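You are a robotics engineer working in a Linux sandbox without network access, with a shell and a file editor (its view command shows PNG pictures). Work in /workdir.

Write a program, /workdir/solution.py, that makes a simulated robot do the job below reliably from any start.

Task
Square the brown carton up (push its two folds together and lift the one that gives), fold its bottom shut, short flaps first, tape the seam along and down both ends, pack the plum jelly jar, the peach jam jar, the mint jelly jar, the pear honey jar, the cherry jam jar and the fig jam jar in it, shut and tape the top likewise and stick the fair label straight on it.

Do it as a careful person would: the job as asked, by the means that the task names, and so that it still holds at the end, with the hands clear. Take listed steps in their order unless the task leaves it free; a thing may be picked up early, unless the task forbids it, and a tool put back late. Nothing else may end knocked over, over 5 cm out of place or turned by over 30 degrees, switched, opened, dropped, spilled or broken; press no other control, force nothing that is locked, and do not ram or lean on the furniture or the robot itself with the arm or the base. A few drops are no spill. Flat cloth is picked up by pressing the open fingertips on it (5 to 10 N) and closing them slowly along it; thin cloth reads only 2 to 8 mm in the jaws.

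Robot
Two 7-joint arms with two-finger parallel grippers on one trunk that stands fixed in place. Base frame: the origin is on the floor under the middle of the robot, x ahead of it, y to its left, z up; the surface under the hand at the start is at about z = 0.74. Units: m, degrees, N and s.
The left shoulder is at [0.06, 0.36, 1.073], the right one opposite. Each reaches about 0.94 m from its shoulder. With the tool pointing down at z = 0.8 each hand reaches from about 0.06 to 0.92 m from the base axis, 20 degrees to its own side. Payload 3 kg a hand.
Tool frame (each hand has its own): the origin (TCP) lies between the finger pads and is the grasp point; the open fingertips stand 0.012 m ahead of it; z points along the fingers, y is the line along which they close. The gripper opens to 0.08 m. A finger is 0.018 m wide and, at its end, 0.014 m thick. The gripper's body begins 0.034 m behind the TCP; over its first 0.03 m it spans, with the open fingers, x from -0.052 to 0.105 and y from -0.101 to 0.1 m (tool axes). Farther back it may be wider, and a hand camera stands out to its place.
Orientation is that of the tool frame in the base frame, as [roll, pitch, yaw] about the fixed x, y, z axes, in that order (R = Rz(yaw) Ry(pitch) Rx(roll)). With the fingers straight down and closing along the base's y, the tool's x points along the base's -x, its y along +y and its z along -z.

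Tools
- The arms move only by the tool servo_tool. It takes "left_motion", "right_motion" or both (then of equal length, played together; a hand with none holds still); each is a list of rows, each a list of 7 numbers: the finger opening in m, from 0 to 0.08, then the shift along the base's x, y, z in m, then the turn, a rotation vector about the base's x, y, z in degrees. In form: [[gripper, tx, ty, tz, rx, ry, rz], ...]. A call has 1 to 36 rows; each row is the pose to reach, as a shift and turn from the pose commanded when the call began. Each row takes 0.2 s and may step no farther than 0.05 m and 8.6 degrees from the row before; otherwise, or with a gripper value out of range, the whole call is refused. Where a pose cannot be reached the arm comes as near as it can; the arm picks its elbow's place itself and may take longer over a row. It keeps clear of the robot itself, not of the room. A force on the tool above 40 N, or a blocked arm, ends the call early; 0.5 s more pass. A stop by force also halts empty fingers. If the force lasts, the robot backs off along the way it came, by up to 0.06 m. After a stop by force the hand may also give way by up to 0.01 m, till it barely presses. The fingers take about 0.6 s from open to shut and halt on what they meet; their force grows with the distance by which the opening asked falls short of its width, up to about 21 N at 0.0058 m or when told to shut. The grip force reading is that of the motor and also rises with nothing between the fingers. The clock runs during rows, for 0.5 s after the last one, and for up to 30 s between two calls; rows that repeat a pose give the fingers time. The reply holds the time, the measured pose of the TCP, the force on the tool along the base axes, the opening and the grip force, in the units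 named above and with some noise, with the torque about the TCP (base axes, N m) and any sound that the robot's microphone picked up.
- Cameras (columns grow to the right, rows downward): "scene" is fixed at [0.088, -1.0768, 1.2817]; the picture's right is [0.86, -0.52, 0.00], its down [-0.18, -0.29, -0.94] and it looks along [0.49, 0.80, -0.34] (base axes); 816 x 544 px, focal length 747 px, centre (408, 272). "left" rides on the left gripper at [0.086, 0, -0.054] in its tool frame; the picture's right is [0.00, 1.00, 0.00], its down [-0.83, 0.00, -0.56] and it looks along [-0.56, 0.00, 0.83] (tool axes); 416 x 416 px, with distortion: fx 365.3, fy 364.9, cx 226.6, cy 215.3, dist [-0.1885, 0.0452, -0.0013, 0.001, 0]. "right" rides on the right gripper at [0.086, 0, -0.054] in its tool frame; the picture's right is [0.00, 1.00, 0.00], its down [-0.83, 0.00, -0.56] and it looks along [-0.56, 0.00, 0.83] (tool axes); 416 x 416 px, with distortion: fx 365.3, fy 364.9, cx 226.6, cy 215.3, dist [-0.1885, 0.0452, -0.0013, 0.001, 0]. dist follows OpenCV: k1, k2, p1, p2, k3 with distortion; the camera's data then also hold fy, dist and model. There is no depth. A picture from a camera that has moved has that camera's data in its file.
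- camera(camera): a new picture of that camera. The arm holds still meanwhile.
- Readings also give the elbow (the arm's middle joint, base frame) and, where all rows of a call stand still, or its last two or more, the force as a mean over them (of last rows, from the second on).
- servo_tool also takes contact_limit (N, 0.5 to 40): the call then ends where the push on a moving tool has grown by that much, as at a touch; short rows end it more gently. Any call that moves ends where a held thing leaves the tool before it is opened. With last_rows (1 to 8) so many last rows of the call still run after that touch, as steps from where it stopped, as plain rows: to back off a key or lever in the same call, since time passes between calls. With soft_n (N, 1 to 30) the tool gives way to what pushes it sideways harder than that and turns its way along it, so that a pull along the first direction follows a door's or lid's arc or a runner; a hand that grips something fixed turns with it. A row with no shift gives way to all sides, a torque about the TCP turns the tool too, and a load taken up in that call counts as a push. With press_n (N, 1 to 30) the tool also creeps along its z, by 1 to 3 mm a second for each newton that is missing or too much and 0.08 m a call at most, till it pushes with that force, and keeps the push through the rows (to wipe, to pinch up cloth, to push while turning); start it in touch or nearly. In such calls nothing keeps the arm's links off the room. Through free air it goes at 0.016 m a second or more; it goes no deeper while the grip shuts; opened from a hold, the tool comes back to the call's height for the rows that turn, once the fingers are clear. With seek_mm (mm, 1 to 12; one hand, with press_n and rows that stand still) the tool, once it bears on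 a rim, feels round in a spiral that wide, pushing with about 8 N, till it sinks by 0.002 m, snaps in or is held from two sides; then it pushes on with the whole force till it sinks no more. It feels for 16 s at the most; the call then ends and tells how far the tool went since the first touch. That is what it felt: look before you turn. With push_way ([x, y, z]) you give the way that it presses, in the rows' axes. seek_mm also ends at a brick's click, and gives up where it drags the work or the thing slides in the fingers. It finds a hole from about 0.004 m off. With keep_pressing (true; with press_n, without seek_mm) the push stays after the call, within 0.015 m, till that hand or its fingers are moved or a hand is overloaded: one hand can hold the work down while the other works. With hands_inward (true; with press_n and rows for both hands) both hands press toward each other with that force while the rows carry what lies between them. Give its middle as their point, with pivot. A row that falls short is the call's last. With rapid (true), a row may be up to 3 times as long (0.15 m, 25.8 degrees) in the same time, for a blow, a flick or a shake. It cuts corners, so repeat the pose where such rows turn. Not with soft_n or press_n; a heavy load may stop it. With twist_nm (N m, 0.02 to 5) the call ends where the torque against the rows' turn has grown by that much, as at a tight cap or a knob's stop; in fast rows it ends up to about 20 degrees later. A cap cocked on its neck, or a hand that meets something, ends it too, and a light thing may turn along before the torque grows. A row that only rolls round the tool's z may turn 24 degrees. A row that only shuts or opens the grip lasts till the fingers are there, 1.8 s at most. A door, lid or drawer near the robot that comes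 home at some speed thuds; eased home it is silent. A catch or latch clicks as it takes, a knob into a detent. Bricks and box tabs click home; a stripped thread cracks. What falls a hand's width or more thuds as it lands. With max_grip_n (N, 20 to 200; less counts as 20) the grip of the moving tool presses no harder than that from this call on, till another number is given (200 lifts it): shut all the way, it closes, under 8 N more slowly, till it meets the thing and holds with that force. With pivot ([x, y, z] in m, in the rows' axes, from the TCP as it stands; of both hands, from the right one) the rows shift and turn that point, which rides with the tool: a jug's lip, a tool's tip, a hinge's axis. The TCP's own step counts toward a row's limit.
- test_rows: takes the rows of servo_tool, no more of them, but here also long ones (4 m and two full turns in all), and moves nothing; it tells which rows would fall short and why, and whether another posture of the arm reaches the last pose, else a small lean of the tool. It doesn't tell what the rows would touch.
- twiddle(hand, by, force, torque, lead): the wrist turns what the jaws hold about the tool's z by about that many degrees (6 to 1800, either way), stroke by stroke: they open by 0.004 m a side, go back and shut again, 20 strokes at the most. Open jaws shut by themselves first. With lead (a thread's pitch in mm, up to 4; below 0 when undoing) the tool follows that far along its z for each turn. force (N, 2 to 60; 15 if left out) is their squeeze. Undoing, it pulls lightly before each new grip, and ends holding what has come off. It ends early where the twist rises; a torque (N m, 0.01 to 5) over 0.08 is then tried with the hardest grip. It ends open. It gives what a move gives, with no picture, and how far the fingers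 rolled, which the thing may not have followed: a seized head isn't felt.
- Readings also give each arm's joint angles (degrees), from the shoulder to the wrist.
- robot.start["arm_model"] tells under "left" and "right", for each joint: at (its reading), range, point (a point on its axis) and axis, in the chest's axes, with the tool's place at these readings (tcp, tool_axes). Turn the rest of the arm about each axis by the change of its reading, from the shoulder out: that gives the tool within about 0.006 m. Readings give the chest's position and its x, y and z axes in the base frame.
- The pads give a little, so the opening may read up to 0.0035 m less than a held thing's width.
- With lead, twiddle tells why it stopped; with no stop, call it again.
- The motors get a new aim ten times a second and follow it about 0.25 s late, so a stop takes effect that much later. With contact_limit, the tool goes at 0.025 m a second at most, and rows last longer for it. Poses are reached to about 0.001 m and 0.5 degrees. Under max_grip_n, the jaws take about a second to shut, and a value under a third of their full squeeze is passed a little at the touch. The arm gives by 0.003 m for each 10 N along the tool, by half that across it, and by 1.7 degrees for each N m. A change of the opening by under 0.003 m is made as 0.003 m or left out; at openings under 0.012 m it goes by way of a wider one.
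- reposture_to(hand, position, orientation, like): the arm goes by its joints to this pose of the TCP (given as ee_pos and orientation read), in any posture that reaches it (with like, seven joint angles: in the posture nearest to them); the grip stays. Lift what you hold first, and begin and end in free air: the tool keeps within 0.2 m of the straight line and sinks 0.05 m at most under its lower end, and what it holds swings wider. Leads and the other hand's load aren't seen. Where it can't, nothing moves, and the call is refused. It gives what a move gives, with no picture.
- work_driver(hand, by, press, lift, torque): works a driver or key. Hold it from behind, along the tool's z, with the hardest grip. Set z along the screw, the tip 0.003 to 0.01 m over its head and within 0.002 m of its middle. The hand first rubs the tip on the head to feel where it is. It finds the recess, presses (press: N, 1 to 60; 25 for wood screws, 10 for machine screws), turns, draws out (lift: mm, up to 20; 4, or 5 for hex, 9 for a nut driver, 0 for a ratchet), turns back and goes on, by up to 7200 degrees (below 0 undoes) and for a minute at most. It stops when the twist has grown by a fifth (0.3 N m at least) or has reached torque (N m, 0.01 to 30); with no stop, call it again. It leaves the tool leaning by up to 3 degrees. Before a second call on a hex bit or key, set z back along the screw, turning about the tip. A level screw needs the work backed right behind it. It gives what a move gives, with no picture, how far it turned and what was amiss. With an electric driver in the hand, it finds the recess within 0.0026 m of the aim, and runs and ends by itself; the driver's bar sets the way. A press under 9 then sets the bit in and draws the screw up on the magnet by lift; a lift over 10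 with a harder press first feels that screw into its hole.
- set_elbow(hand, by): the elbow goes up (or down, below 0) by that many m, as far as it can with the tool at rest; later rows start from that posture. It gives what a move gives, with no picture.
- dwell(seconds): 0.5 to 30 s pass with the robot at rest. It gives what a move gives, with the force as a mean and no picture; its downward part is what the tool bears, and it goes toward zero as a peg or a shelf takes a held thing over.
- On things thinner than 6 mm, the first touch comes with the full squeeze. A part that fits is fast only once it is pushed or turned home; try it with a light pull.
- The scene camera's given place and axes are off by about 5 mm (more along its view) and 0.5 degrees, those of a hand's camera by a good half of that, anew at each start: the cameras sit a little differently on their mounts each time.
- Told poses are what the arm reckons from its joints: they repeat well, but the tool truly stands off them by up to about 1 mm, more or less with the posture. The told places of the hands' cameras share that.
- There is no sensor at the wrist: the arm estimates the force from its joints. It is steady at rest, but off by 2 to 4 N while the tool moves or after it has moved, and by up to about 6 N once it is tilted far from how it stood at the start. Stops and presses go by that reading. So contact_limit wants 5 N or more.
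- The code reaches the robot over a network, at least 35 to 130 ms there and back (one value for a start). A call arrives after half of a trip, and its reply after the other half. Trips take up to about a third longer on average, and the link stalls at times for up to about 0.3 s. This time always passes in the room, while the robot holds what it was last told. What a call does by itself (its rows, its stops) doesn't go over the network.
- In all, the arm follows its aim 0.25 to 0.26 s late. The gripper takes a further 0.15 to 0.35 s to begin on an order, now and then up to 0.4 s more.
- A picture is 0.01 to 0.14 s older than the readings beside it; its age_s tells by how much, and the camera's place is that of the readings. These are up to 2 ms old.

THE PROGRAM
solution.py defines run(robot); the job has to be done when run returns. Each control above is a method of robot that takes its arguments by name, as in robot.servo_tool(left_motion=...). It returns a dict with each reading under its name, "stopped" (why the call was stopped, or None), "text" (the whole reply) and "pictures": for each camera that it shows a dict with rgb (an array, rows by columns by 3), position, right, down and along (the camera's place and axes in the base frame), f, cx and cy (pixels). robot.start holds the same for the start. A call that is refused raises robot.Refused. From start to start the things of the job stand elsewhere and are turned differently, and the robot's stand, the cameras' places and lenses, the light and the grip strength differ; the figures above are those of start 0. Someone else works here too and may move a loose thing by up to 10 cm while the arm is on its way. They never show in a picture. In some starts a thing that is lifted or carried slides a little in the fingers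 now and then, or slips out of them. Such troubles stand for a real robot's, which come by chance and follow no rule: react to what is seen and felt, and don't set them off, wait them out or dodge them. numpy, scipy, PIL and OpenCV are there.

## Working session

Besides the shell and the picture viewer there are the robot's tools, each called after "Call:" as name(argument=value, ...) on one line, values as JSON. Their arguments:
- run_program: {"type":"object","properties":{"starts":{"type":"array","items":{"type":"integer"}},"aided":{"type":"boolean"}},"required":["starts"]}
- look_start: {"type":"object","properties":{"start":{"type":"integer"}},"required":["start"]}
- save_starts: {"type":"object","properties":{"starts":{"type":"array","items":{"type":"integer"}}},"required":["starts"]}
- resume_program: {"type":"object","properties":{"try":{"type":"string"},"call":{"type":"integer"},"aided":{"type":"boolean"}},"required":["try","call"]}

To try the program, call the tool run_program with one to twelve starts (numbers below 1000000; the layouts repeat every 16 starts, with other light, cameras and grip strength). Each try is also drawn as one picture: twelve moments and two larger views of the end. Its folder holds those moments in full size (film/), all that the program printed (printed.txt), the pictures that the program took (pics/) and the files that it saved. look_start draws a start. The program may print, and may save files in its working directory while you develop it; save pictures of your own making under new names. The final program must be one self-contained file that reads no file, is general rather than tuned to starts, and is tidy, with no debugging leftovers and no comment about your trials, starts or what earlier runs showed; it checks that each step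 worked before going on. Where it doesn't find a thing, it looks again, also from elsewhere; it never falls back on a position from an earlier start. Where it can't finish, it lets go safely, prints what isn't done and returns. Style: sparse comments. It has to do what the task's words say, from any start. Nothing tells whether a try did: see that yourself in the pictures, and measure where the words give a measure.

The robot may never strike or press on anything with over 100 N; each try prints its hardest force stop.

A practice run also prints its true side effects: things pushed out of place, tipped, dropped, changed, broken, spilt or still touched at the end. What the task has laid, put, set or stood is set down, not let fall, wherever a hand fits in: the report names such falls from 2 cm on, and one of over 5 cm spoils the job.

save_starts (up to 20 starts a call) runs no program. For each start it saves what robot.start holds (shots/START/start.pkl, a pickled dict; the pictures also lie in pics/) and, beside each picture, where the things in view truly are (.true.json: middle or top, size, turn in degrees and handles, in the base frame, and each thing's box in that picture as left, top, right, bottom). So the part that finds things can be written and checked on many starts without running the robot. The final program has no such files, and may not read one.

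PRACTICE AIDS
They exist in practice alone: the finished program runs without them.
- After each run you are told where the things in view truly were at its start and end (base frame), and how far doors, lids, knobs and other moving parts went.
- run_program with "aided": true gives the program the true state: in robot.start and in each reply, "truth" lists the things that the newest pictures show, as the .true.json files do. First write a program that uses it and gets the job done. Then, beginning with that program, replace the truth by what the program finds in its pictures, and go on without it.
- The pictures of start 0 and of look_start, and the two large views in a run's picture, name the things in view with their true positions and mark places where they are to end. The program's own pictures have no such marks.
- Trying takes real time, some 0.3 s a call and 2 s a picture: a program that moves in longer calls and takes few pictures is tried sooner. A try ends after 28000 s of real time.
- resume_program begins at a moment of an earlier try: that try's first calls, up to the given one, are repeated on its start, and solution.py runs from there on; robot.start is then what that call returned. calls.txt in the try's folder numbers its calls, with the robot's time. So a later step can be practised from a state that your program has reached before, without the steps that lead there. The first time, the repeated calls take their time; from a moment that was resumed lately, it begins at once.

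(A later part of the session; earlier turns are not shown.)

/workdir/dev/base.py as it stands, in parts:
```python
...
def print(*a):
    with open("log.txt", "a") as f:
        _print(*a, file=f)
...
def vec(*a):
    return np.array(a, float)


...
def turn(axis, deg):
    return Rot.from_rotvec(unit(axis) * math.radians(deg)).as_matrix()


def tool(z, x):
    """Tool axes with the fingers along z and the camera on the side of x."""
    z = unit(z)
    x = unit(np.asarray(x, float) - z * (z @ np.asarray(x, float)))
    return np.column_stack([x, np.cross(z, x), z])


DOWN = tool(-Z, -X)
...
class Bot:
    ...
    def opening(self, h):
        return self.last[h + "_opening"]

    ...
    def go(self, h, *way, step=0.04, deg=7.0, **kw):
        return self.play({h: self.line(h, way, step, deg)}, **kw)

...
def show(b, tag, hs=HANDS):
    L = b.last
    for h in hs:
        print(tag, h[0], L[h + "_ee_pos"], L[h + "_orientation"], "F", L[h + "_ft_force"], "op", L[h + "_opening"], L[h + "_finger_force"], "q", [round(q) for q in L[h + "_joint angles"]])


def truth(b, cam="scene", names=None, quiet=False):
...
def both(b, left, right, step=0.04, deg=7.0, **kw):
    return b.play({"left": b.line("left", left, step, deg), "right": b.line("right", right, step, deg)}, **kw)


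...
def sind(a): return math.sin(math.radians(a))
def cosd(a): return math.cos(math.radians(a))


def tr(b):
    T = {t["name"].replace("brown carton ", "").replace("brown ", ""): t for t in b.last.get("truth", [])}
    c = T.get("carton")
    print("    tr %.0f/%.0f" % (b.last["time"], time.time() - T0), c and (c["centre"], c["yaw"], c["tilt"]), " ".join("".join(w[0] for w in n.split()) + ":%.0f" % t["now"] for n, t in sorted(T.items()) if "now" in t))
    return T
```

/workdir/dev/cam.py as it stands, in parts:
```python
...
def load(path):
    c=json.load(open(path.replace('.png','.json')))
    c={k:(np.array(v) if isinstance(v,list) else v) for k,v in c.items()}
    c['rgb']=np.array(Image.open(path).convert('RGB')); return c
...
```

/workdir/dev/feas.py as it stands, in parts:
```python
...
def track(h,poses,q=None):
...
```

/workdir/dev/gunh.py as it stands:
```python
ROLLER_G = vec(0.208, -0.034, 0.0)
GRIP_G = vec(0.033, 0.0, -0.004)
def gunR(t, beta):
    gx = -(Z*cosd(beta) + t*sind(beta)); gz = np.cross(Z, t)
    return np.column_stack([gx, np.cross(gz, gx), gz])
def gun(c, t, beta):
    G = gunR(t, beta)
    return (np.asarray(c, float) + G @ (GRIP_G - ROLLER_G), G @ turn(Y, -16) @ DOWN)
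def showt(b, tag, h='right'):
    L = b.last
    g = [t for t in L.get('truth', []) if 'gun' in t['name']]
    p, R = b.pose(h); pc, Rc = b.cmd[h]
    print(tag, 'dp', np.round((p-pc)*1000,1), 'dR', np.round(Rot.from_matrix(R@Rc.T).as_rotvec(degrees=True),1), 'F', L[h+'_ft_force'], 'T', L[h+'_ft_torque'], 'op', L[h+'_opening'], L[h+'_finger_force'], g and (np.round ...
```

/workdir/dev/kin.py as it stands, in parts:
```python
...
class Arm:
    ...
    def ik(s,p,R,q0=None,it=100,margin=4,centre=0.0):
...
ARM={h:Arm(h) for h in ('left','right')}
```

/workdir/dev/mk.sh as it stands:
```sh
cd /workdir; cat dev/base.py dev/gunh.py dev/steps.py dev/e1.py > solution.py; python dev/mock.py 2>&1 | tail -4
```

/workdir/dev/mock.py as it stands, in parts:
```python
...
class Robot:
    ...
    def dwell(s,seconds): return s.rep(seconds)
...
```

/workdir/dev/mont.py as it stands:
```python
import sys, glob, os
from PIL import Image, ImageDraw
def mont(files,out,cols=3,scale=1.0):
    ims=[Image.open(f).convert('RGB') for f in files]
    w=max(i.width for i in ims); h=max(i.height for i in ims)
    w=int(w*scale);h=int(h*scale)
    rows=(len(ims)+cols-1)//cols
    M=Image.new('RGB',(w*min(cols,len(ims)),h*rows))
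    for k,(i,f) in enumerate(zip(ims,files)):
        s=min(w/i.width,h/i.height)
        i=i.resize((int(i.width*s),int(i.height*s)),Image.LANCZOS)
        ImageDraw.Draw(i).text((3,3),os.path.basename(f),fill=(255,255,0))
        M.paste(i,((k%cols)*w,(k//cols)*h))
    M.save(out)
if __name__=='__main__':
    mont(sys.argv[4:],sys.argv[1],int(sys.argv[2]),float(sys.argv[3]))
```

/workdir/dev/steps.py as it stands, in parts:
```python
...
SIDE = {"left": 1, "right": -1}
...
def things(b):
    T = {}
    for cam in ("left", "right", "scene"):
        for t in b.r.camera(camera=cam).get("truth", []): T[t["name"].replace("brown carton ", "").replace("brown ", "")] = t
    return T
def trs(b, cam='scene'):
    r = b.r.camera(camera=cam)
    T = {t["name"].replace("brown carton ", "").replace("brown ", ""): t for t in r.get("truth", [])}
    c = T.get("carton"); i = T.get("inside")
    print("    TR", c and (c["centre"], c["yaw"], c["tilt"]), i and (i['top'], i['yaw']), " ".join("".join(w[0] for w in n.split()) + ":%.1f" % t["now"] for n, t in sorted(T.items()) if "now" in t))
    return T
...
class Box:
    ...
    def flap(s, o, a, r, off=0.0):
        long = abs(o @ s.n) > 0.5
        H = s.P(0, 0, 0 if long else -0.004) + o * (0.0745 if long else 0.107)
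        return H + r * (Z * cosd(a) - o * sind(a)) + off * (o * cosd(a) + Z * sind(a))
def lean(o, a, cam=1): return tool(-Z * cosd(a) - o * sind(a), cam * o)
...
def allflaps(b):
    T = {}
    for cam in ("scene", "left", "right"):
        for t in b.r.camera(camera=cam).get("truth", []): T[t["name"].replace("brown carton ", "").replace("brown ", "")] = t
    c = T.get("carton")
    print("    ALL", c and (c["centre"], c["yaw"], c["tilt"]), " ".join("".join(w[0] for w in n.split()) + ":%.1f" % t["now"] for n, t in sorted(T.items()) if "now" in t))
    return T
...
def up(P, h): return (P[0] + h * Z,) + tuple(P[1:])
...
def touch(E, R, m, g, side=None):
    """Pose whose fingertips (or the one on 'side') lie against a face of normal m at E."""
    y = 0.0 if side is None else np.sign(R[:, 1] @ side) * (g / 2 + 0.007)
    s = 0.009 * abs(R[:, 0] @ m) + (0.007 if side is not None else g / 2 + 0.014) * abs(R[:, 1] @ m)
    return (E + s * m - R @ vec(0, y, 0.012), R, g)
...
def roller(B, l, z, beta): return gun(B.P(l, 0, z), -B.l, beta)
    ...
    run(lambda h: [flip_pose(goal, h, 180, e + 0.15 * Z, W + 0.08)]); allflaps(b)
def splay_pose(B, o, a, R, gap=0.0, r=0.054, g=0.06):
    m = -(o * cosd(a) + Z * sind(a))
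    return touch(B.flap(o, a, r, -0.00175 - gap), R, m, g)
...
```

View /workdir/runs/044_start0/film.png

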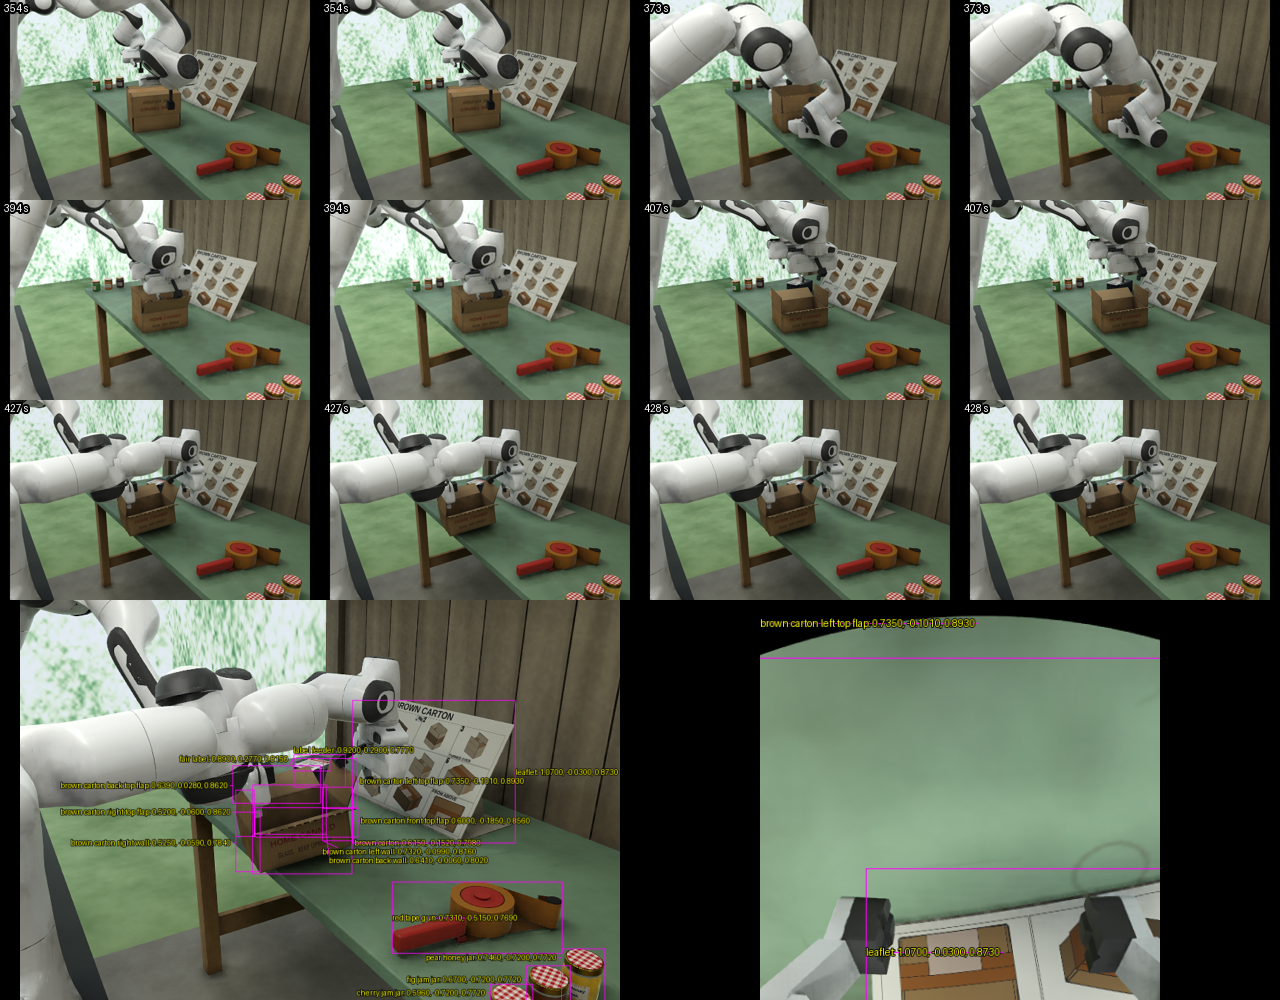

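```bash
cd /workdir
python - <<'E'
import re
s=open('/workdir/dev/steps.py').read()
i=s.index('def splay_pose')
s=s[:i]+'''def splay_pose(B, o, a, R, gap=0.0, r=0.054, g=0.06, side=None):
    m = -(o * cosd(a) + Z * sind(a))
    return touch(B.flap(o, a, r, -0.00175 - gap), R, m, g, side)
def splay(b, B, kind, top=-118, hold=6):
    def run(f, **kw):
        if not both(b, f('left'), f('right'), **kw): raise RuntimeError('stopped')
    def P(h, a, gap=0.0):
        s = SIDE[h]
        if kind == 'long': return splay_pose(B, s * B.n, a, lean(s * B.n, 10), gap + 0.004 * (a > -5))
        return splay_pose(B, -s * B.l, a, lean(s * B.n, 12), gap, 0.05, 0.05, s * B.l)
    run(lambda h: [up(P(h, 0, 0.008), 0.06)], step=0.05, deg=8.5); show(b, kind)
    run(lambda h: [P(h, 0, 0.008)], step=0.02)
    a0 = 0
    for a in (-30, -60, -90, top):
        run(lambda h: [P(h, k) for k in np.linspace(a0, a, 5)[1:]], step=0.015); show(b, 'a%d' % a); tr(b); a0 = a
    b.last = b.r.dwell(seconds=hold)
    run(lambda h: [P(h, k) for k in np.linspace(top, -55, 7)[1:]] + [up(P(h, -55), 0.11)]); trs(b)
'''
open('/workdir/dev/steps.py','w').write(s)
E
cat > dev/e1.py <<'E'
def run(robot):
    b = Bot(robot)
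    B=Box((0.6897,-0.0902), -10.0, 0.833)
    splay(b,B,'short',top=-110)
    both(b,[(B.P(0.03,0.2,0.3),DOWN,0.08)],[(B.P(0.0,-0.03,0.27),turn(Z,-10)@DOWN,0.08)]); allflaps(b)
    robot.dwell(seconds=0.5)
E
sh dev/mk.sh
```

```text
mock ok: calls 10 time 22
```

Call:
resume_program(try="044_start0", call=228, aided=true)

```text
start 0: the program crashed; ended at 413 s after 4 calls; force stops 0; side effects: fair carton left top is still touched; fair carton right top is still touched; picture: runs/045_start0/film.png
truly, at the start (base frame, m): brown carton middle [0.719, 0.002, 0.742], turned -93.0 degrees; plum jelly jar middle [0.672, 0.185, 0.772], turned -42.0 degrees; brown carton inside top [0.679, 0.004, 0.816], turned -93.0 degrees; peach jam jar middle [0.768, 0.168, 0.772], turned -33.0 degrees; mint jelly jar middle [0.875, 0.124, 0.772], turned -79.0 degrees; pear honey jar middle [0.666, -0.368, 0.772], turned -82.0 degrees; cherry jam jar middle [0.765, -0.307, 0.772], turned -82.0 degrees; fig jam jar middle [0.758, -0.384, 0.772], turned -98.0 degrees; fair label middle [0.89, 0.277, 0.815], turned -66.0 degrees; brown carton right bottom flap middle [0.632, -0.171, 0.744], turned to -0.0 degrees (shut 90.0, open 0.0); brown carton back bottom flap middle [0.63, -0.139, 0.751], turned to 0.0 degrees (shut 90.0, open 0.0); brown carton left bottom flap middle [0.642, 0.039, 0.748], turned to 0.0 degrees (shut 90.0, open 0.0); brown carton right wall middle [0.711, -0.175, 0.744], turned to 2.0 degrees (shut 90.0, open 0.0); brown carton left wall middle [0.72, 0.035, 0.748], turned to 2.0 degrees (shut 90.0, open 0.0); brown carton back wall middle [0.712, -0.142, 0.751], turned to 178.0 degrees (shut 90.0, open 0.0); label feeder middle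 [0.92, 0.29, 0.777], turned -66.0 degrees
truly, at the end (base frame, m): brown carton middle [0.678, -0.163, 0.787], turned 170.0 degrees; plum jelly jar middle [0.76, 0.519, 0.772], turned -42.0 degrees; peach jam jar middle [0.681, 0.52, 0.772], turned -33.0 degrees; mint jelly jar middle [0.601, 0.52, 0.772], turned -79.0 degrees; pear honey jar middle [0.746, -0.72, 0.772], turned -82.0 degrees; cherry jam jar middle [0.596, -0.72, 0.772], turned -83.0 degrees; fig jam jar middle [0.67, -0.72, 0.772], turned -158.0 degrees; fair label middle [0.89, 0.277, 0.815], turned -66.0 degrees; brown carton left top flap middle [0.818, -0.112, 0.858], turned to -37.5 degrees (shut 90.0, open 0.0); brown carton right top flap middle [0.56, -0.067, 0.856], turned to -42.6 degrees (shut 90.0, open 0.0); brown carton left wall middle [0.795, -0.109, 0.787], turned to 89.2 degrees (shut 90.0, open 0.0); brown carton right wall middle [0.585, -0.071, 0.787], turned to 89.2 degrees (shut 90.0, open 0.0); brown carton left bottom flap middle [0.759, -0.103, 0.746], turned to 91.0 degrees (shut 90.0, open 0.0); brown carton right bottom flap middle [0.622, -0.077, 0.746], turned to 90.8 degrees (shut 90.0, open 0.0); brown carton front top flap middle [0.672, -0.197, 0.847], turned to -67.2 degrees (shut 90.0, open 0.0); brown carton back top flap middle [0.709, 0.017, 0.847], turned to -67.5 degrees (shut 90.0, open 0.0)
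truly, parts that move: brown carton right bottom flap turns from 90 (shut) to 0 (open) degrees: -0 at the start, -0 to 91.4 on the way, 90.8 at the end; brown carton back bottom flap turns from 90 (shut) to 0 (open) degrees: 0 at the start, 0 to 0 on the way, 0 at the end; brown carton left bottom flap turns from 90 (shut) to 0 (open) degrees: 0 at the start, 0 to 91.6 on the way, 91 at the end; brown carton right wall turns from 90 (shut) to 0 (open) degrees: 2 at the start, 2 to 89.2 on the way, 89.2 at the end; brown carton left wall turns from 90 (shut) to 0 (open) degrees: 2 at the start, 2 to 89.2 on the way, 89.2 at the end; brown carton back wall turns from 90 (shut) to 0 (open) degrees: 178 at the start, 90.8 to 178 on the way, 90.8 at the end; brown carton front top flap turns from 90 (shut) to 0 (open) degrees: 0.8 at the start, -114.5 to 0.8 on the way, -67.2 at the end; brown carton back top flap turns from 90 (shut) to 0 (open) degrees: 0.9 at the start, -115 to 0.9 on the way, -67.5 at the end
Traceback (most recent call last):
  File "solution.py", line 399, in run
    splay(b,B,'short',top=-110)
    ~~~~~^^^^^^^^^^^^^^^^^^^^^^
  File "solution.py", line 393, in splay
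    run(lambda h: [P(h, k) for k in np.linspace(a0, a, 5)[1:]], step=0.015); show(b, 'a%d' % a); tr(b); a0 = a
    ~~~^^^^^^^^^^^^^^^^^^^^^^^^^^^^^^^^^^^^^^^^^^^^^^^^^^^^^^^^^^^^^^^^^^^^
  File "solution.py", line 384, in run
    if not both(b, f('left'), f('right'), **kw): raise RuntimeError('stopped')
                                                 ^^^^^^^^^^^^^^^^^^^^^^^^^^^^^
RuntimeError: stopped
```

```bash
cd /workdir && cat runs/045_start0/log.txt; ls runs/045_start0/film | tail -3
```

```text
short l [0.5696, -0.0665, 0.9506] [179.7, 11.9, 80.1] F [-0.1, 1.1, 0.7] op 0.0496 0.0 q [0, 32, 43, 104, -15, 46, -53]
short r [0.81, -0.1134, 0.9514] [-179.9, 11.7, -99.7] F [-0.1, -1.0, -0.1] op 0.05 0.2 q [4, 52, 21, 61, -7, 63, -62]
a-30 l [0.5374, -0.0598, 0.8889] [179.5, 12.0, 80.0] F [4.8, -0.7, 0.6] op 0.0506 1.9 q [0, 34, 42, 113, -20, 36, -49]
a-30 r [0.8417, -0.1184, 0.8879] [179.9, 11.8, -99.7] F [-5.8, 0.9, -1.0] op 0.0512 2.6 q [7, 67, 19, 42, -8, 67, -64]
    tr 411/60 ([0.678, -0.163, 0.787], 170.0, 90) btf:-68 ftf:-67 lbf:91 ltf:-27 lw:89 rbf:91 rtf:-28 rw:89
   TEXT right hand out of reach, approached as far as the arm can: row 2 (row 2: the arm is stretched; short by 0.005 m and 0.0 degrees)
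09_413s.png
10_413s.png
11_413s.png
```

```bash
cd /workdir && cat > /tmp/f1.py <<'E'
exec(open('/workdir/dev/feas.py').read()); exec(open('/workdir/dev/steps.py').read())
def tape_path(B):
    r=0.012
    return [roller(B,0.14,0.08,14),roller(B,0.115,-0.042,14),roller(B,0.11,-0.006,14),roller(B,0.098,0.012,5),roller(B,0.05,0.012,0),roller(B,-0.105,0.012,20),roller(B,-0.129,-0.008,76),roller(B,-0.115,-0.045,76),roller(B,-0.122,-0.065,42)]
for zh in (0.833,0.905):
  for c in ((0.66,-0.1),(0.675,-0.1),(0.69,-0.1),(0.675,-0.06),(0.675,-0.14)):
    out=[]
    for yaw in (0,-8,-16):
        B=Box(c,yaw,zh)
        w,qs=track('right',[(vec(0.69,-0.52,1.0),turn(Y,-16)@DOWN)]+tape_path(B))
        out.append(w)
    print(zh,c,out)
E
time python /tmp/f1.py
```

```text
0.833 (0.66, -0.1) [(14, 4, 7), (17, 4, 7), (17, 4, 7)]
0.833 (0.675, -0.1) [(16, 4, 7), (18, 4, 7), (20, 5, 7)]
0.833 (0.69, -0.1) [(18, 4, 7), (20, 4, 7), (20, 5, 7)]
0.833 (0.675, -0.06) [(20, 4, 7), (21, 4, 7), (14, 5, 7)]
0.833 (0.675, -0.14) [(13, 4, 7), (16, 4, 7), (14, 4, 7)]
0.905 (0.66, -0.1) [(11, 4, 7), (14, 4, 7), (9, 5, 7)]
0.905 (0.675, -0.1) [(13, 4, 7), (16, 4, 7), (11, 5, 7)]
0.905 (0.69, -0.1) [(15, 4, 7), (18, 4, 7), (12, 5, 7)]
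0.905 (0.675, -0.06) [(17, 4, 7), (18, 4, 7), (0, 5, 7)]
0.905 (0.675, -0.14) [(9, 4, 7), (13, 4, 7), (14, 4, 7)]
real	0m5.048s
user	0m4.589s
sys	0m0.152s
```

```bash
cd /workdir && python - <<'E'
s=open('/workdir/dev/steps.py').read()
s=s.replace("""        return splay_pose(B, -s * B.l, a, lean(s * B.n, 12), gap, 0.05, 0.05, s * B.l)
""","""        R = lean(s * B.n, 12) if s > 0 else turn(B.n, float(np.interp(a, (-45, 0), (-12, -3)))) @ lean(-B.n, 12)
        return splay_pose(B, -s * B.l, a, R, gap, 0.05, 0.06 if s > 0 else 0.036, s * B.l)
""")
open('/workdir/dev/steps.py','w').write(s)
E
cat > /tmp/f1.py <<'E'
exec(open('/workdir/dev/feas.py').read()); exec(open('/workdir/dev/steps.py').read())
B=Box((0.6897,-0.09),-10,0.833)
for a in (0,-30,-60,-90,-110):
    R=turn(B.n, float(np.interp(a, (-45, 0), (-12, -3)))) @ lean(-B.n, 12)
    p=splay_pose(B,B.l,a,R,0,0.05,0.036,-B.l)
    print(a,p[0],R[:,2],ARM['right'].ik(p[0],R,[4,52,21,61,-7,63,-62])[0].round())
E
python /tmp/f1.py; sh dev/mk.sh
```

```text
0 [ 0.8099 -0.1137  0.892 ] [ 0.0865  0.1959 -0.9768] [  3.  54.  20.  68.  -8.  52. -61.]
-30 [ 0.8346 -0.1181  0.892 ] [ 0.1868  0.1782 -0.9661] [  5.  56.  18.  66. -10.  47. -61.]
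-60 [ 0.8562 -0.1219  0.8756] [ 0.2364  0.1694 -0.9568] [  6.  61.  17.  60. -12.  46. -62.]
-90 [ 0.8656 -0.1235  0.8507] [ 0.2364  0.1694 -0.9568] [  6.  66.  17.  53. -12.  46. -63.]
-110 [ 0.865  -0.1234  0.8352] [ 0.2364  0.1694 -0.9568] [  7.  67.  17.  53. -12.  45. -63.]
mock ok: calls 10 time 22
```

Call:
resume_program(try="044_start0", call=228, aided=true)

```text
start 0: the program ran to its end; ended at 430 s after 14 calls; force stops 0; side effects: none; picture: runs/046_start0/film.png
truly, at the start (base frame, m): brown carton middle [0.719, 0.002, 0.742], turned -93.0 degrees; plum jelly jar middle [0.672, 0.185, 0.772], turned -42.0 degrees; brown carton inside top [0.679, 0.004, 0.816], turned -93.0 degrees; peach jam jar middle [0.768, 0.168, 0.772], turned -33.0 degrees; mint jelly jar middle [0.875, 0.124, 0.772], turned -79.0 degrees; pear honey jar middle [0.666, -0.368, 0.772], turned -82.0 degrees; cherry jam jar middle [0.765, -0.307, 0.772], turned -82.0 degrees; fig jam jar middle [0.758, -0.384, 0.772], turned -98.0 degrees; fair label middle [0.89, 0.277, 0.815], turned -66.0 degrees; brown carton right bottom flap middle [0.632, -0.171, 0.744], turned to -0.0 degrees (shut 90.0, open 0.0); brown carton back bottom flap middle [0.63, -0.139, 0.751], turned to 0.0 degrees (shut 90.0, open 0.0); brown carton left bottom flap middle [0.642, 0.039, 0.748], turned to 0.0 degrees (shut 90.0, open 0.0); brown carton right wall middle [0.711, -0.175, 0.744], turned to 2.0 degrees (shut 90.0, open 0.0); brown carton left wall middle [0.72, 0.035, 0.748], turned to 2.0 degrees (shut 90.0, open 0.0); brown carton back wall middle [0.712, -0.142, 0.751], turned to 178.0 degrees (shut 90.0, open 0.0); label feeder middle [0.92, 0.29,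 0.777], turned -66.0 degrees
truly, at the end (base frame, m): brown carton middle [0.673, -0.162, 0.787], turned 170.0 degrees; plum jelly jar middle [0.76, 0.519, 0.772], turned -42.0 degrees; brown carton inside top [0.686, -0.089, 0.748], turned 170.0 degrees; peach jam jar middle [0.681, 0.52, 0.772], turned -33.0 degrees; mint jelly jar middle [0.601, 0.52, 0.772], turned -79.0 degrees; pear honey jar middle [0.746, -0.72, 0.772], turned -82.0 degrees; cherry jam jar middle [0.596, -0.72, 0.772], turned -83.0 degrees; fig jam jar middle [0.67, -0.72, 0.772], turned -158.0 degrees; fair label middle [0.89, 0.277, 0.815], turned -66.0 degrees; brown carton front top flap middle [0.667, -0.196, 0.847], turned to -67.2 degrees (shut 90.0, open 0.0); brown carton left top flap middle [0.822, -0.113, 0.847], turned to -61.3 degrees (shut 90.0, open 0.0); brown carton back top flap middle [0.703, 0.018, 0.847], turned to -67.5 degrees (shut 90.0, open 0.0); brown carton right top flap middle [0.547, -0.066, 0.846], turned to -63.1 degrees (shut 90.0, open 0.0); brown carton back wall middle [0.697, -0.016, 0.787], turned to 90.8 degrees (shut 90.0, open 0.0); brown carton left wall middle [0.791, -0.107, 0.787], turned to 89.2 degrees (shut 90.0, open 0.0); brown carton right wall middle [0.58, -0.071, 0.787], turned to 89.2 degrees (shut 90.0, open 0.0)
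truly, parts that move: brown carton right bottom flap turns from 90 (shut) to 0 (open) degrees: -0 at the start, -0 to -0 on the way, -0 at the end; brown carton back bottom flap turns from 90 (shut) to 0 (open) degrees: 0 at the start, 0 to 90.4 on the way, 90.3 at the end; brown carton left bottom flap turns from 90 (shut) to 0 (open) degrees: 0 at the start, 0 to 0 on the way, 0 at the end; brown carton right wall turns from 90 (shut) to 0 (open) degrees: 2 at the start, 2 to 89.2 on the way, 89.2 at the end; brown carton left wall turns from 90 (shut) to 0 (open) degrees: 2 at the start, 2 to 89.2 on the way, 89.2 at the end; brown carton back wall turns from 90 (shut) to 0 (open) degrees: 178 at the start, 90.8 to 178 on the way, 90.8 at the end; brown carton back top flap turns from 90 (shut) to 0 (open) degrees: -67.6 at the start, -67.6 to -67.5 on the way, -67.5 at the end; brown carton front top flap turns from 90 (shut) to 0 (open) degrees: -67.3 at the start, -67.3 to -67.2 on the way, -67.2 at the end
```

```bash
cd /workdir && cat runs/046_start0/log.txt; tail -5 runs/046_start0/calls.txt; ls runs/046_start0/pics; python dev/mont.py v/m.png 2 1.5 runs/046_start0/pics/*left.png runs/046_start0/pics/*right.png
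```

```text
short l [0.5651, -0.0649, 0.9509] [179.6, 11.8, 80.1] F [0.1, 1.1, 1.0] op 0.0596 0.0 q [-1, 31, 43, 106, -15, 45, -53]
short r [0.8019, -0.1124, 0.9519] [-177.1, 11.8, -99.1] F [-0.6, -1.1, -0.1] op 0.0359 0.2 q [3, 48, 21, 69, -7, 57, -61]
a-30 l [0.5339, -0.0588, 0.8892] [179.4, 12.0, 80.0] F [4.7, -0.6, 0.2] op 0.0609 2.0 q [0, 34, 42, 114, -19, 36, -49]
a-30 r [0.8333, -0.1172, 0.8914] [-171.1, 11.7, -98.1] F [-6.0, 0.7, -1.3] op 0.0372 2.6 q [5, 56, 18, 66, -10, 48, -61]
    tr 411/10 ([0.675, -0.162, 0.787], 170.0, 90) bbf:90 btf:-68 bw:91 fbf:90 ftf:-67 lw:89 rtf:-24 rw:89
a-60 l [0.511, -0.0553, 0.873] [179.4, 12.0, 80.0] F [4.3, 0.2, 3.7] op 0.0605 1.9 q [0, 33, 42, 118, -20, 32, -48]
a-60 r [0.8554, -0.1205, 0.8771] [-167.7, 11.4, -97.3] F [-3.3, 0.3, 3.4] op 0.0365 1.1 q [6, 60, 17, 60, -12, 46, -62]
    tr 413/13 ([0.674, -0.162, 0.787], 170.0, 90) bbf:90 btf:-68 bw:91 fbf:90 ftf:-67 lw:89 rtf:-55 rw:89
a-90 l [0.4997, -0.0536, 0.8462] [179.5, 12.0, 80.1] F [2.0, 1.4, 4.3] op 0.0601 1.1 q [2, 34, 39, 120, -22, 28, -46]
a-90 r [0.8653, -0.1232, 0.8527] [-167.7, 11.4, -97.4] F [-2.6, 0.8, 3.6] op 0.0365 1.0 q [7, 66, 16, 53, -12, 47, -63]
    tr 414/16 ([0.674, -0.162, 0.787], 170.0, 90) bbf:90 btf:-68 bw:91 fbf:90 ftf:-67 lw:89 rtf:-88 rw:89
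a-110 l [0.5011, -0.0539, 0.8319] [179.3, 12.0, 80.0] F [0.9, 3.0, 4.7] op 0.0596 0.5 q [3, 36, 37, 119, -23, 27, -45]
a-110 r [0.8656, -0.123, 0.8384] [-167.7, 11.4, -97.4] F [-1.9, -0.4, 4.8] op 0.0363 0.8 q [7, 67, 16, 52, -12, 46, -63]
    tr 416/19 ([0.674, -0.162, 0.787], 170.0, 90) bbf:90 btf:-68 bw:91 fbf:90 ftf:-67 lw:89 rtf:-107 rw:89
    TR ([0.673, -0.162, 0.787], 170.0, 90) None btf:-67.5 bw:90.8 ftf:-67.2 ltf:-61.3 lw:89.2 rtf:-63.1 rw:89.2
    ALL ([0.673, -0.162, 0.787], 170.0, 90) btf:-67.5 bw:90.8 fbf:90.3 ftf:-67.2 ltf:-61.3 lw:89.2 rtf:-63.1 rw:89.2
238 428.6 s servo_tool
239 428.7 s camera
240 428.9 s camera
241 429.0 s camera
242 430.1 s dwell
300_scene.json
300_scene.png
302_scene.json
302_scene.png
303_left.json
303_left.png
304_right.json
304_right.png
```

View /workdir/v/m.png

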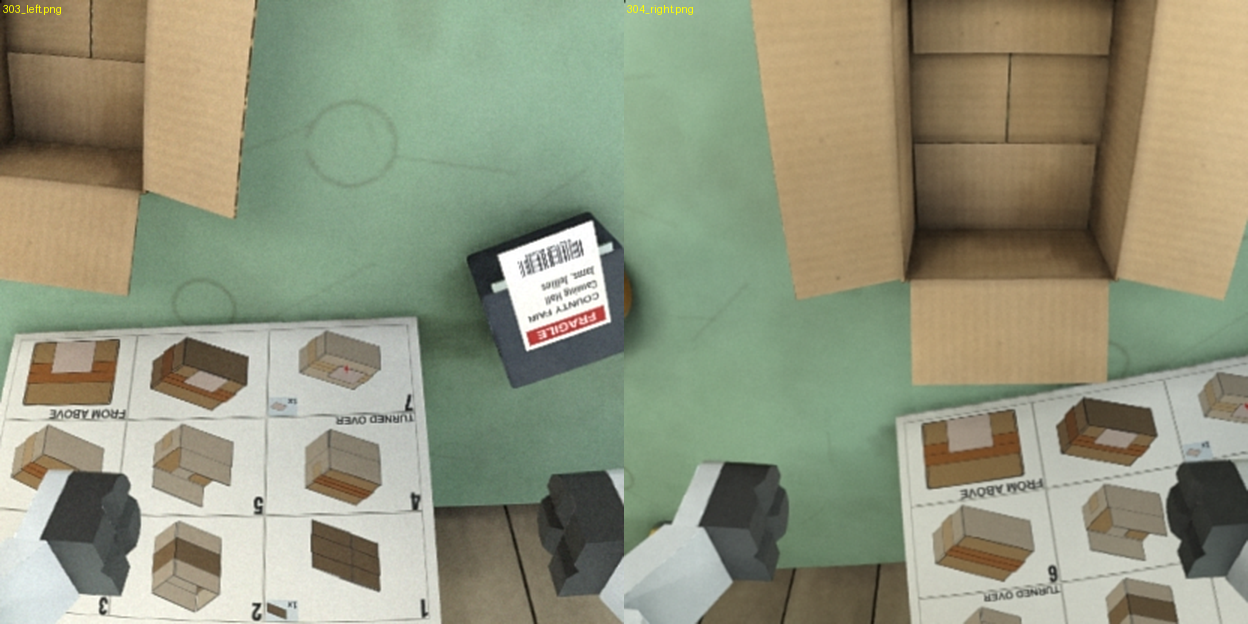

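```bash
cd /workdir
python - <<'E'
import json
for s in range(10):
    T=json.load(open(f'/workdir/runs/014_start{s}/truth.json')); T=list(T.values()) if isinstance(T,dict) else T
    print(s,' '.join('%s(%.3f,%.3f)'%(t['name'].split()[0],*t['centre'][:2]) for t in T if 'jar' in t['name'] or 'leaflet' in t['name'] or 'feeder' in t['name'] or 'gun' in t['name'] or t['name']=='brown carton'))
print([t for t in T if 'jar' in t['name']][0]); print([t['name'] for t in T])
E
```

```text
0 brown(0.719,0.002) plum(0.672,0.185) peach(0.768,0.168) mint(0.875,0.124) pear(0.666,-0.368) cherry(0.765,-0.307) fig(0.758,-0.384) label(0.920,0.290) red(0.729,-0.516)
1 brown(0.713,-0.047) plum(0.630,0.163) peach(0.731,0.166) mint(0.911,0.106) pear(0.666,-0.329) cherry(0.750,-0.342) fig(0.853,-0.341) label(0.677,0.305) red(0.831,-0.499)
2 brown(0.685,-0.031) plum(0.648,0.153) peach(0.764,0.150) mint(0.853,0.153) pear(0.644,-0.349) cherry(0.747,-0.308) fig(0.859,-0.342) label(0.731,0.285)
3 brown(0.739,-0.021) plum(0.649,0.180) peach(0.764,0.143) mint(0.873,0.166) pear(0.631,-0.362) cherry(0.754,-0.315) fig(0.876,-0.304) label(0.802,0.315)
4 brown(0.756,-0.048) plum(0.643,0.130) peach(0.735,0.136) mint(0.846,0.131) pear(0.632,-0.333) cherry(0.734,-0.339) fig(0.840,-0.372) label(0.805,0.289) red(0.758,-0.495)
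5 brown(0.680,-0.084) plum(0.613,0.165) peach(0.698,0.151) mint(0.903,0.121) pear(0.609,-0.306) cherry(0.739,-0.365) fig(0.857,-0.365) label(0.909,0.277)
6 brown(0.735,-0.014) plum(0.658,0.165) peach(0.758,0.156) mint(0.859,0.127) pear(0.667,-0.365) cherry(0.748,-0.320) fig(0.861,-0.343) label(0.827,0.300)
7 brown(0.726,-0.035) plum(0.649,0.132) peach(0.741,0.133) mint(0.841,0.149) pear(0.606,-0.353) cherry(0.748,-0.326) fig(0.886,-0.322) label(0.839,0.305)
8 brown(0.712,-0.067) plum(0.632,0.163) peach(0.744,0.149) mint(0.852,0.137) pear(0.656,-0.355) cherry(0.755,-0.353) fig(0.898,-0.348) label(0.793,0.281) red(0.749,-0.523)
9 brown(0.750,-0.028) plum(0.680,0.143) peach(0.766,0.143) mint(0.852,0.143) pear(0.680,-0.343) cherry(0.766,-0.343) fig(0.852,-0.343) label(0.811,0.270) red(0.768,-0.475)
{'name': 'plum jelly jar', 'centre': [0.68, 0.143, 0.772], 'size': [0.052, 0.052, 0.065], 'yaw': -65.0, 'tilt': 0, 'foot_top_z': [0.74, 0.805]}
['brown carton', 'plum jelly jar', 'brown carton inside', 'peach jam jar', 'mint jelly jar', 'pear honey jar', 'cherry jam jar', 'fig jam jar', 'fair label', 'brown carton right bottom flap', 'brown carton back bottom flap', 'brown carton left bottom flap', 'brown carton back wall', 'brown carton front bottom flap', 'brown carton left wall', 'label feeder', 'red tape gun']
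```

```bash
cd /workdir && cat >> dev/steps.py <<'E'
def pack(b, B, h, jar, l, n, cam):
    j = vec(jar[0], jar[1], 0.802); x = turn(Z, cam) @ B.l
    R = tool(-Z, x); floor = 0.7437 if l == 0 else 0.7477
    p = B.P(l, n, 0); p[2] = floor + 0.062
    b.go(h, (j + 0.15 * Z, DOWN, 0.074), (j + 0.03 * Z,), step=0.05, deg=8.5); b.go(h, (j,), step=0.015)
    b.go(h, (None, None, 0.0)); show(b, 'jar', [h]); w = b.opening(h)
    hi = p.copy(); hi[2] = 0.955
    b.go(h, (j + 0.153 * Z,), (hi, R), step=0.045, deg=8); show(b, 'over', [h])
    b.go(h, (p + 0.02 * Z,), step=0.02); show(b, 'in', [h]); tr(b)
    b.go(h, (p,), step=0.005); show(b, 'down', [h]); tr(b)
    b.go(h, (None, None, w + 0.007), (None,), (None,)); show(b, 'open', [h]); tr(b)
    b.go(h, (p + 0.03 * Z,), step=0.01); b.go(h, (hi,))
    T = things(b); c = T['carton']
    print('   jars', [(k.split()[0], np.round([(vec(*t['centre']) - B.c) @ B.l, (vec(*t['centre']) - B.c) @ B.n, t['centre'][2]], 4).tolist(), t['tilt']) for k, t in T.items() if 'jar' in k and abs(t['centre'][1] + 0.09) < 0.2], c['centre'], c['yaw'])
E
cat > dev/e1.py <<'E'
def run(robot):
    b = Bot(robot)
    B=Box((0.686,-0.089), -10.0, 0.833)
    b.go('right',(vec(0.6,-0.5,1.05),DOWN),step=0.05)
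    for jar,l,n,cam in (((0.76,0.519),0,-0.038,90),((0.681,0.52),0.056,-0.028,228),((0.601,0.52),-0.056,-0.028,132)):
        pack(b,B,'left',jar,l,n,cam)
    b.go('left',(vec(0.6,0.35,1.05),DOWN),step=0.05)
    for jar,l,n,cam in (((0.746,-0.72),0,0.038,270),((0.67,-0.72),0.056,0.028,132),((0.596,-0.72),-0.056,0.028,228)):
        pack(b,B,'right',jar,l,n,cam)
    b.go('right',(B.P(0.04,0,0.27),turn(Z,-10)@DOWN,0.08)); allflaps(b)
    robot.dwell(seconds=0.5)
E
sh dev/mk.sh
```

```text
mock ok: calls 58 time 110
```

Call:
resume_program(try="046_start0", call=242, aided=true)

```text
start 0: the program ran to its end; ended at 561 s after 79 calls; force stops 3, the hardest at 48 N; side effects: none; picture: runs/047_start0/film.png
truly, at the start (base frame, m): brown carton middle [0.719, 0.002, 0.742], turned -93.0 degrees; plum jelly jar middle [0.672, 0.185, 0.772], turned -42.0 degrees; brown carton inside top [0.679, 0.004, 0.816], turned -93.0 degrees; peach jam jar middle [0.768, 0.168, 0.772], turned -33.0 degrees; mint jelly jar middle [0.875, 0.124, 0.772], turned -79.0 degrees; pear honey jar middle [0.666, -0.368, 0.772], turned -82.0 degrees; cherry jam jar middle [0.765, -0.307, 0.772], turned -82.0 degrees; fig jam jar middle [0.758, -0.384, 0.772], turned -98.0 degrees; fair label middle [0.89, 0.277, 0.815], turned -66.0 degrees; brown carton right bottom flap middle [0.632, -0.171, 0.744], turned to -0.0 degrees (shut 90.0, open 0.0); brown carton back bottom flap middle [0.63, -0.139, 0.751], turned to 0.0 degrees (shut 90.0, open 0.0); brown carton left bottom flap middle [0.642, 0.039, 0.748], turned to 0.0 degrees (shut 90.0, open 0.0); brown carton right wall middle [0.711, -0.175, 0.744], turned to 2.0 degrees (shut 90.0, open 0.0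); brown carton left wall middle [0.72, 0.035, 0.748], turned to 2.0 degrees (shut 90.0, open 0.0); brown carton back wall middle [0.712, -0.142, 0.751], turned to 178.0 degrees (shut 90.0, open 0.0); label feeder middle [0.92, 0.29, 0.777], turned -66.0 degrees
truly, at the end (base frame, m): brown carton middle [0.665, -0.167, 0.787], turned 169.0 degrees; plum jelly jar middle [0.663, -0.139, 0.776], turned -144.0 degrees; brown carton inside top [0.679, -0.094, 0.748], turned 169.0 degrees; peach jam jar middle [0.707, -0.11, 0.779], turned 0.0 degrees; mint jelly jar middle [0.619, -0.111, 0.78], turned -137.0 degrees; pear honey jar middle [0.662, -0.061, 0.772], turned 66.0 degrees; cherry jam jar middle [0.644, -0.042, 0.831], turned -39.0 degrees; fig jam jar middle [0.762, -0.076, 0.78], turned 153.0 degrees; fair label middle [0.89, 0.277, 0.815], turned -66.0 degrees; brown carton left top flap middle [0.815, -0.12, 0.847], turned to -61.1 degrees (shut 90.0, open 0.0); brown carton back top flap middle [0.698, 0.013, 0.847], turned to -67.3 degrees (shut 90.0, open 0.0); brown carton front top flap middle [0.659, -0.201, 0.848], turned to -66.9 degrees (shut 90.0, open 0.0); brown carton right top flap middle [0.541, -0.068, 0.846], turned to -62.9 degrees (shut 90.0, open 0.0); brown carton left wall middle [0.783, -0.114, 0.787], turned to 89.2 degrees (shut 90.0, open 0.0); brown carton back wall middle [0.691, -0.021, 0.787], turned to 90.8 degrees (shut 90.0, open 0.0); brown carton right wall middle [0.573, -0.074, 0.787], turned to 89.2 degrees (shut 90.0, open 0.0)
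truly, parts that move: brown carton right bottom flap turns from 90 (shut) to 0 (open) degrees: -0 at the start, -0 to 90 on the way, 89.7 at the end; brown carton back bottom flap turns from 90 (shut) to 0 (open) degrees: 0 at the start, 0 to 90.4 on the way, 90 at the end; brown carton left bottom flap turns from 90 (shut) to 0 (open) degrees: 0 at the start, 0 to 90.6 on the way, 89.7 at the end; brown carton right wall turns from 90 (shut) to 0 (open) degrees: 2 at the start, 2 to 89.2 on the way, 89.2 at the end; brown carton left wall turns from 90 (shut) to 0 (open) degrees: 2 at the start, 2 to 89.2 on the way, 89.2 at the end; brown carton back wall turns from 90 (shut) to 0 (open) degrees: 178 at the start, 90.8 to 178 on the way, 90.8 at the end; brown carton back top flap turns from 90 (shut) to 0 (open) degrees: -67.6 at the start, -67.6 to -67.3 on the way, -67.3 at the end; brown carton front top flap turns from 90 (shut) to 0 (open) degrees: -67.3 at the start, -67.3 to -66.9 on the way, -66.9 at the end
```

```bash
cd /workdir && cut -c1-330 runs/047_start0/log.txt | sed 's/ bbf.*//; s/ btf.*//'; python dev/mont.py v/m.png 3 1 $(ls runs/047_start0/pics/*left.png | head -3) $(ls runs/047_start0/pics/*right.png | tail -4 | head -3)
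```

```text
jar l [0.7597, 0.519, 0.802] [179.8, 0.1, -179.7] F [0.1, 0.0, 1.2] op 0.0517 20.8 q [-24, 51, 14, 84, -15, 47, -5]
over l [0.6795, -0.1262, 0.9554] [179.7, 0.1, 80.5] F [0.5, 1.5, -0.4] op 0.0517 21.3 q [22, 60, 35, 49, -30, 78, -51]
in l [0.6799, -0.1265, 0.8259] [179.6, 0.0, 80.2] F [0.9, 1.7, -0.4] op 0.0517 20.6 q [22, 68, 31, 52, -32, 66, -51]
    tr 446/60 ([0.673, -0.162, 0.787], 170.0, 90)
down l [0.6798, -0.1262, 0.8059] [179.7, 0.0, 80.2] F [0.3, -0.1, -0.3] op 0.0517 20.9 q [23, 70, 31, 51, -32, 65, -51]
    tr 447/63 ([0.673, -0.162, 0.787], 170.0, 90)
open l [0.6798, -0.1261, 0.8058] [179.7, 0.0, 80.3] F [0.0, 0.1, 1.4] op 0.0586 0.0 q [23, 70, 31, 51, -32, 65, -51]
    tr 449/65 ([0.673, -0.162, 0.787], 170.0, 90)
   jars [('plum', [0.0005, -0.0375, 0.776], 0)] [0.673, -0.162, 0.787] 170.0
jar l [0.6813, 0.5196, 0.8024] [179.9, 0.0, -179.8] F [0.7, 1.3, 1.5] op 0.0508 20.9 q [-28, 39, 14, 105, -15, 37, -4]
   TEXT left hand out of reach, approached as far as the arm can: row 18 (row 18: the arm is stretched; short by 0.006 m and 0.0 degrees)
over l [0.7317, -0.0766, 0.9559] [179.8, 0.0, -144.7] F [-1.0, 0.5, -1.6] op 0.0508 21.0 q [29, 68, 14, 27, -13, 86, 71]
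   TEXT left hand out of reach, approached as far as the arm can: row 2 (row 2: the arm is stretched; short by 0.01 m and 0.0 degrees)
in l [0.7304, -0.0859, 0.9279] [-179.9, 0.1, -144.8] F [-0.3, 1.6, -1.3] op 0.0508 20.4 q [31, 71, 10, 26, -9, 83, 71]
    tr 465/91 ([0.673, -0.162, 0.787], 170.0, 90)
   TEXT left hand out of reach, approached as far as the arm can: row 4 (row 4: the arm is stretched; short by 0.006 m and 0.0 degrees)
down l [0.7288, -0.0903, 0.9142] [-179.9, 0.1, -144.8] F [-0.3, 0.6, -0.9] op 0.0508 20.9 q [32, 71, 8, 28, -8, 81, 71]
    tr 468/95 ([0.673, -0.162, 0.787], 170.0, 90)
   TEXT heard: thud
open l [0.7288, -0.0903, 0.9142] [-179.9, 0.1, -144.8] F [-0.6, 1.2, 0.7] op 0.058 0.1 q [32, 71, 8, 28, -8, 81, 71]
    tr 469/97 ([0.673, -0.162, 0.787], 170.0, 90)
   TEXT left hand out of reach, approached as far as the arm can: row 2 (row 2: the arm is stretched; short by 0.01 m and 0.0 degrees)
   TEXT left hand out of reach, approached as far as the arm can: row 1 (row 1: the arm is stretched; short by 0.028 m and 0.0 degrees)
   jars [('plum', [0.0005, -0.0375, 0.776], 0), ('peach', [0.0313, 0.0065, 0.78], 9)] [0.673, -0.162, 0.787] 170.0
jar l [0.601, 0.5197, 0.8017] [-179.9, 0.0, -179.8] F [0.8, 0.2, 0.4] op 0.0508 21.0 q [-15, 29, -2, 123, 2, 28, -18]
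over l [0.6258, -0.1063, 0.9551] [-179.9, -0.3, 122.2] F [-0.2, 0.9, -1.2] op 0.0508 20.8 q [25, 42, 20, 76, -14, 65, -11]
in l [0.6262, -0.1071, 0.8297] [-179.9, -0.3, 122.2] F [0.6, 0.7, -0.4] op 0.0508 20.9 q [27, 52, 17, 78, -17, 53, -10]
    tr 486/123 ([0.673, -0.162, 0.787], 170.0, 90)
down l [0.6263, -0.1071, 0.8094] [-180.0, -0.3, 122.2] F [0.0, 0.4, -2.0] op 0.0508 21.1 q [27, 54, 17, 78, -17, 52, -10]
    tr 488/125 ([0.673, -0.162, 0.787], 170.0, 90)
open l [0.6264, -0.1071, 0.8094] [-179.9, -0.3, 122.2] F [-0.2, 0.8, -0.3] op 0.058 0.0 q [27, 54, 17, 78, -17, 52, -10]
    tr 489/127 ([0.673, -0.163, 0.787], 170.0, 90)
   jars [('plum', [0.0005, -0.0375, 0.776], 0), ('peach', [0.0313, 0.0065, 0.78], 9), ('mint', [-0.056, -0.0281, 0.78], 0)] [0.673, -0.163, 0.787] 170.0
jar r [0.7462, -0.7195, 0.8018] [-180.0, -0.1, 179.7] F [1.0, 0.2, -0.8] op 0.0512 21.1 q [-22, 63, -10, 60, 10, 58, -31]
over r [0.6927, -0.0511, 0.9549] [180.0, 0.0, -100.0] F [-0.2, -0.7, -2.5] op 0.0512 20.9 q [17, 34, 11, 87, -8, 59, -50]
in r [0.6955, -0.0454, 0.8422] [-178.0, 0.3, -99.6] F [-0.6, 6.6, 23.4] op 0.0517 21.3 q [18, 44, 10, 89, -10, 46, -48]
    tr 508/154 ([0.673, -0.163, 0.787], 170.0, 90)
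   TEXT stopped in row 4 (right hand): the force on the tool passed its limit at 48 N (the readings are from after the stop); the commanded pose is now the measured one
down r [0.6985, -0.0461, 0.8422] [-176.9, 0.3, -99.2] F [-1.3, 0.3, 2.6] op 0.051 20.1 q [19, 44, 9, 90, -11, 45, -48]
    tr 510/157 ([0.673, -0.163, 0.787], 170.0, 90)
open r [0.6984, -0.0462, 0.8422] [-176.8, 0.4, -99.2] F [-0.7, -0.1, -0.4] op 0.0582 0.0 q [19, 44, 9, 90, -11, 45, -48]
    tr 512/161 ([0.673, -0.163, 0.787], 170.0, 90)
   jars [('peach', [0.037, -0.0026, 0.78], 0), ('mint', [-0.056, -0.0281, 0.78], 0), ('pear', [-0.0248, 0.0312, 0.772], 85), ('plum', [-0.0001, -0.0396, 0.776], 0)] [0.674, -0.163, 0.787] 170.0
jar r [0.669, -0.7197, 0.8002] [179.8, 0.2, 179.8] F [0.5, 0.3, 1.2] op 0.0517 21.1 q [-21, 49, -11, 87, 12, 45, -37]
over r [0.7453, -0.07, 0.954] [179.4, -0.1, 122.2] F [0.0, -1.4, -2.1] op 0.0517 20.7 q [29, 42, -9, 74, 7, 64, 77]
   TEXT stopped in row 7 (right hand): the force on the tool passed its limit at 40 N (the readings are from after the stop); the commanded pose is now the measured one
in r [0.7536, -0.065, 0.8651] [178.3, 0.4, 122.3] F [1.6, 1.1, 3.3] op 0.0548 16.2 q [29, 50, -8, 74, 8, 55, 77]
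    tr 529/191 ([0.674, -0.163, 0.787], 170.0, 90)
   TEXT stopped in row 12 (right hand): the force on the tool passed its limit at 45 N (the readings are from after the stop); the commanded pose is now the measured one
down r [0.7548, -0.0632, 0.8503] [177.0, 1.0, 122.9] F [1.3, -1.1, 6.8] op 0.0636 20.0 q [29, 51, -8, 75, 7, 52, 77]
    tr 532/198 ([0.673, -0.163, 0.787], 170.0, 90)
open r [0.7559, -0.0627, 0.8542] [177.1, 0.9, 122.9] F [0.2, 0.1, 2.9] op 0.0603 19.5 q [29, 51, -8, 74, 7, 52, 77]
    tr 534/203 ([0.673, -0.163, 0.787], 170.0, 90)
   TEXT stopped in row 3 (right hand): the held thing left the tool; the commanded pose is now the measured one
   jars [('plum', [-0.0128, -0.054, 0.776], 0), ('peach', [0.0233, -0.0172, 0.779], 1), ('mint', [-0.062, -0.0343, 0.78], 0), ('pear', [-0.0303, 0.0221, 0.772], 86), ('fig', [0.0728, 0.025, 0.78], 0)] [0.666, -0.168, 0.787] 169.0
jar r [0.5955, -0.7197, 0.8024] [179.9, 0.0, 179.9] F [-0.2, -0.8, 0.1] op 0.0512 21.3 q [-23, 39, -11, 104, 12, 37, -41]
over r [0.6353, -0.0509, 0.9549] [179.9, 0.0, -142.1] F [0.3, -0.8, -3.1] op 0.0512 20.5 q [18, 25, 11, 102, -6, 54, -6]
in r [0.6382, -0.0501, 0.8433] [-179.6, 0.8, -142.2] F [-1.7, 0.0, 23.5] op 0.051 20.7 q [21, 36, 8, 103, -7, 41, -5]
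    tr 550/230 ([0.666, -0.168, 0.788], 169.0, 90)
down r [0.6392, -0.0493, 0.8287] [-179.6, 0.8, -142.2] F [-3.0, -1.6, 32.4] op 0.0508 20.4 q [21, 38, 7, 103, -8, 40, -5]
    tr 552/235 ([0.666, -0.168, 0.788], 169.0, 90)
open r [0.639, -0.0488, 0.8298] [-179.6, 0.8, -142.2] F [0.2, -0.8, -0.9] op 0.058 0.1 q [21, 37, 8, 103, -8, 40, -5]
    tr 554/241 ([0.665, -0.167, 0.787], 169.0, 90)
   jars [('plum', [-0.014, -0.0532, 0.776], 0), ('peach', [0.0243, -0.017, 0.779], 1), ('mint', [-0.0622, -0.0333, 0.78], 0), ('pear', [-0.0285, 0.0234, 0.772], 86), ('cherry', [-0.0495, 0.039, 0.831], 17), ('fig', [0.0726, 0.026, 0.78], 0)] [0.665, -0.167, 0.787] 169.0
    ALL ([0.665, -0.167, 0.787], 169.0, 90)
```

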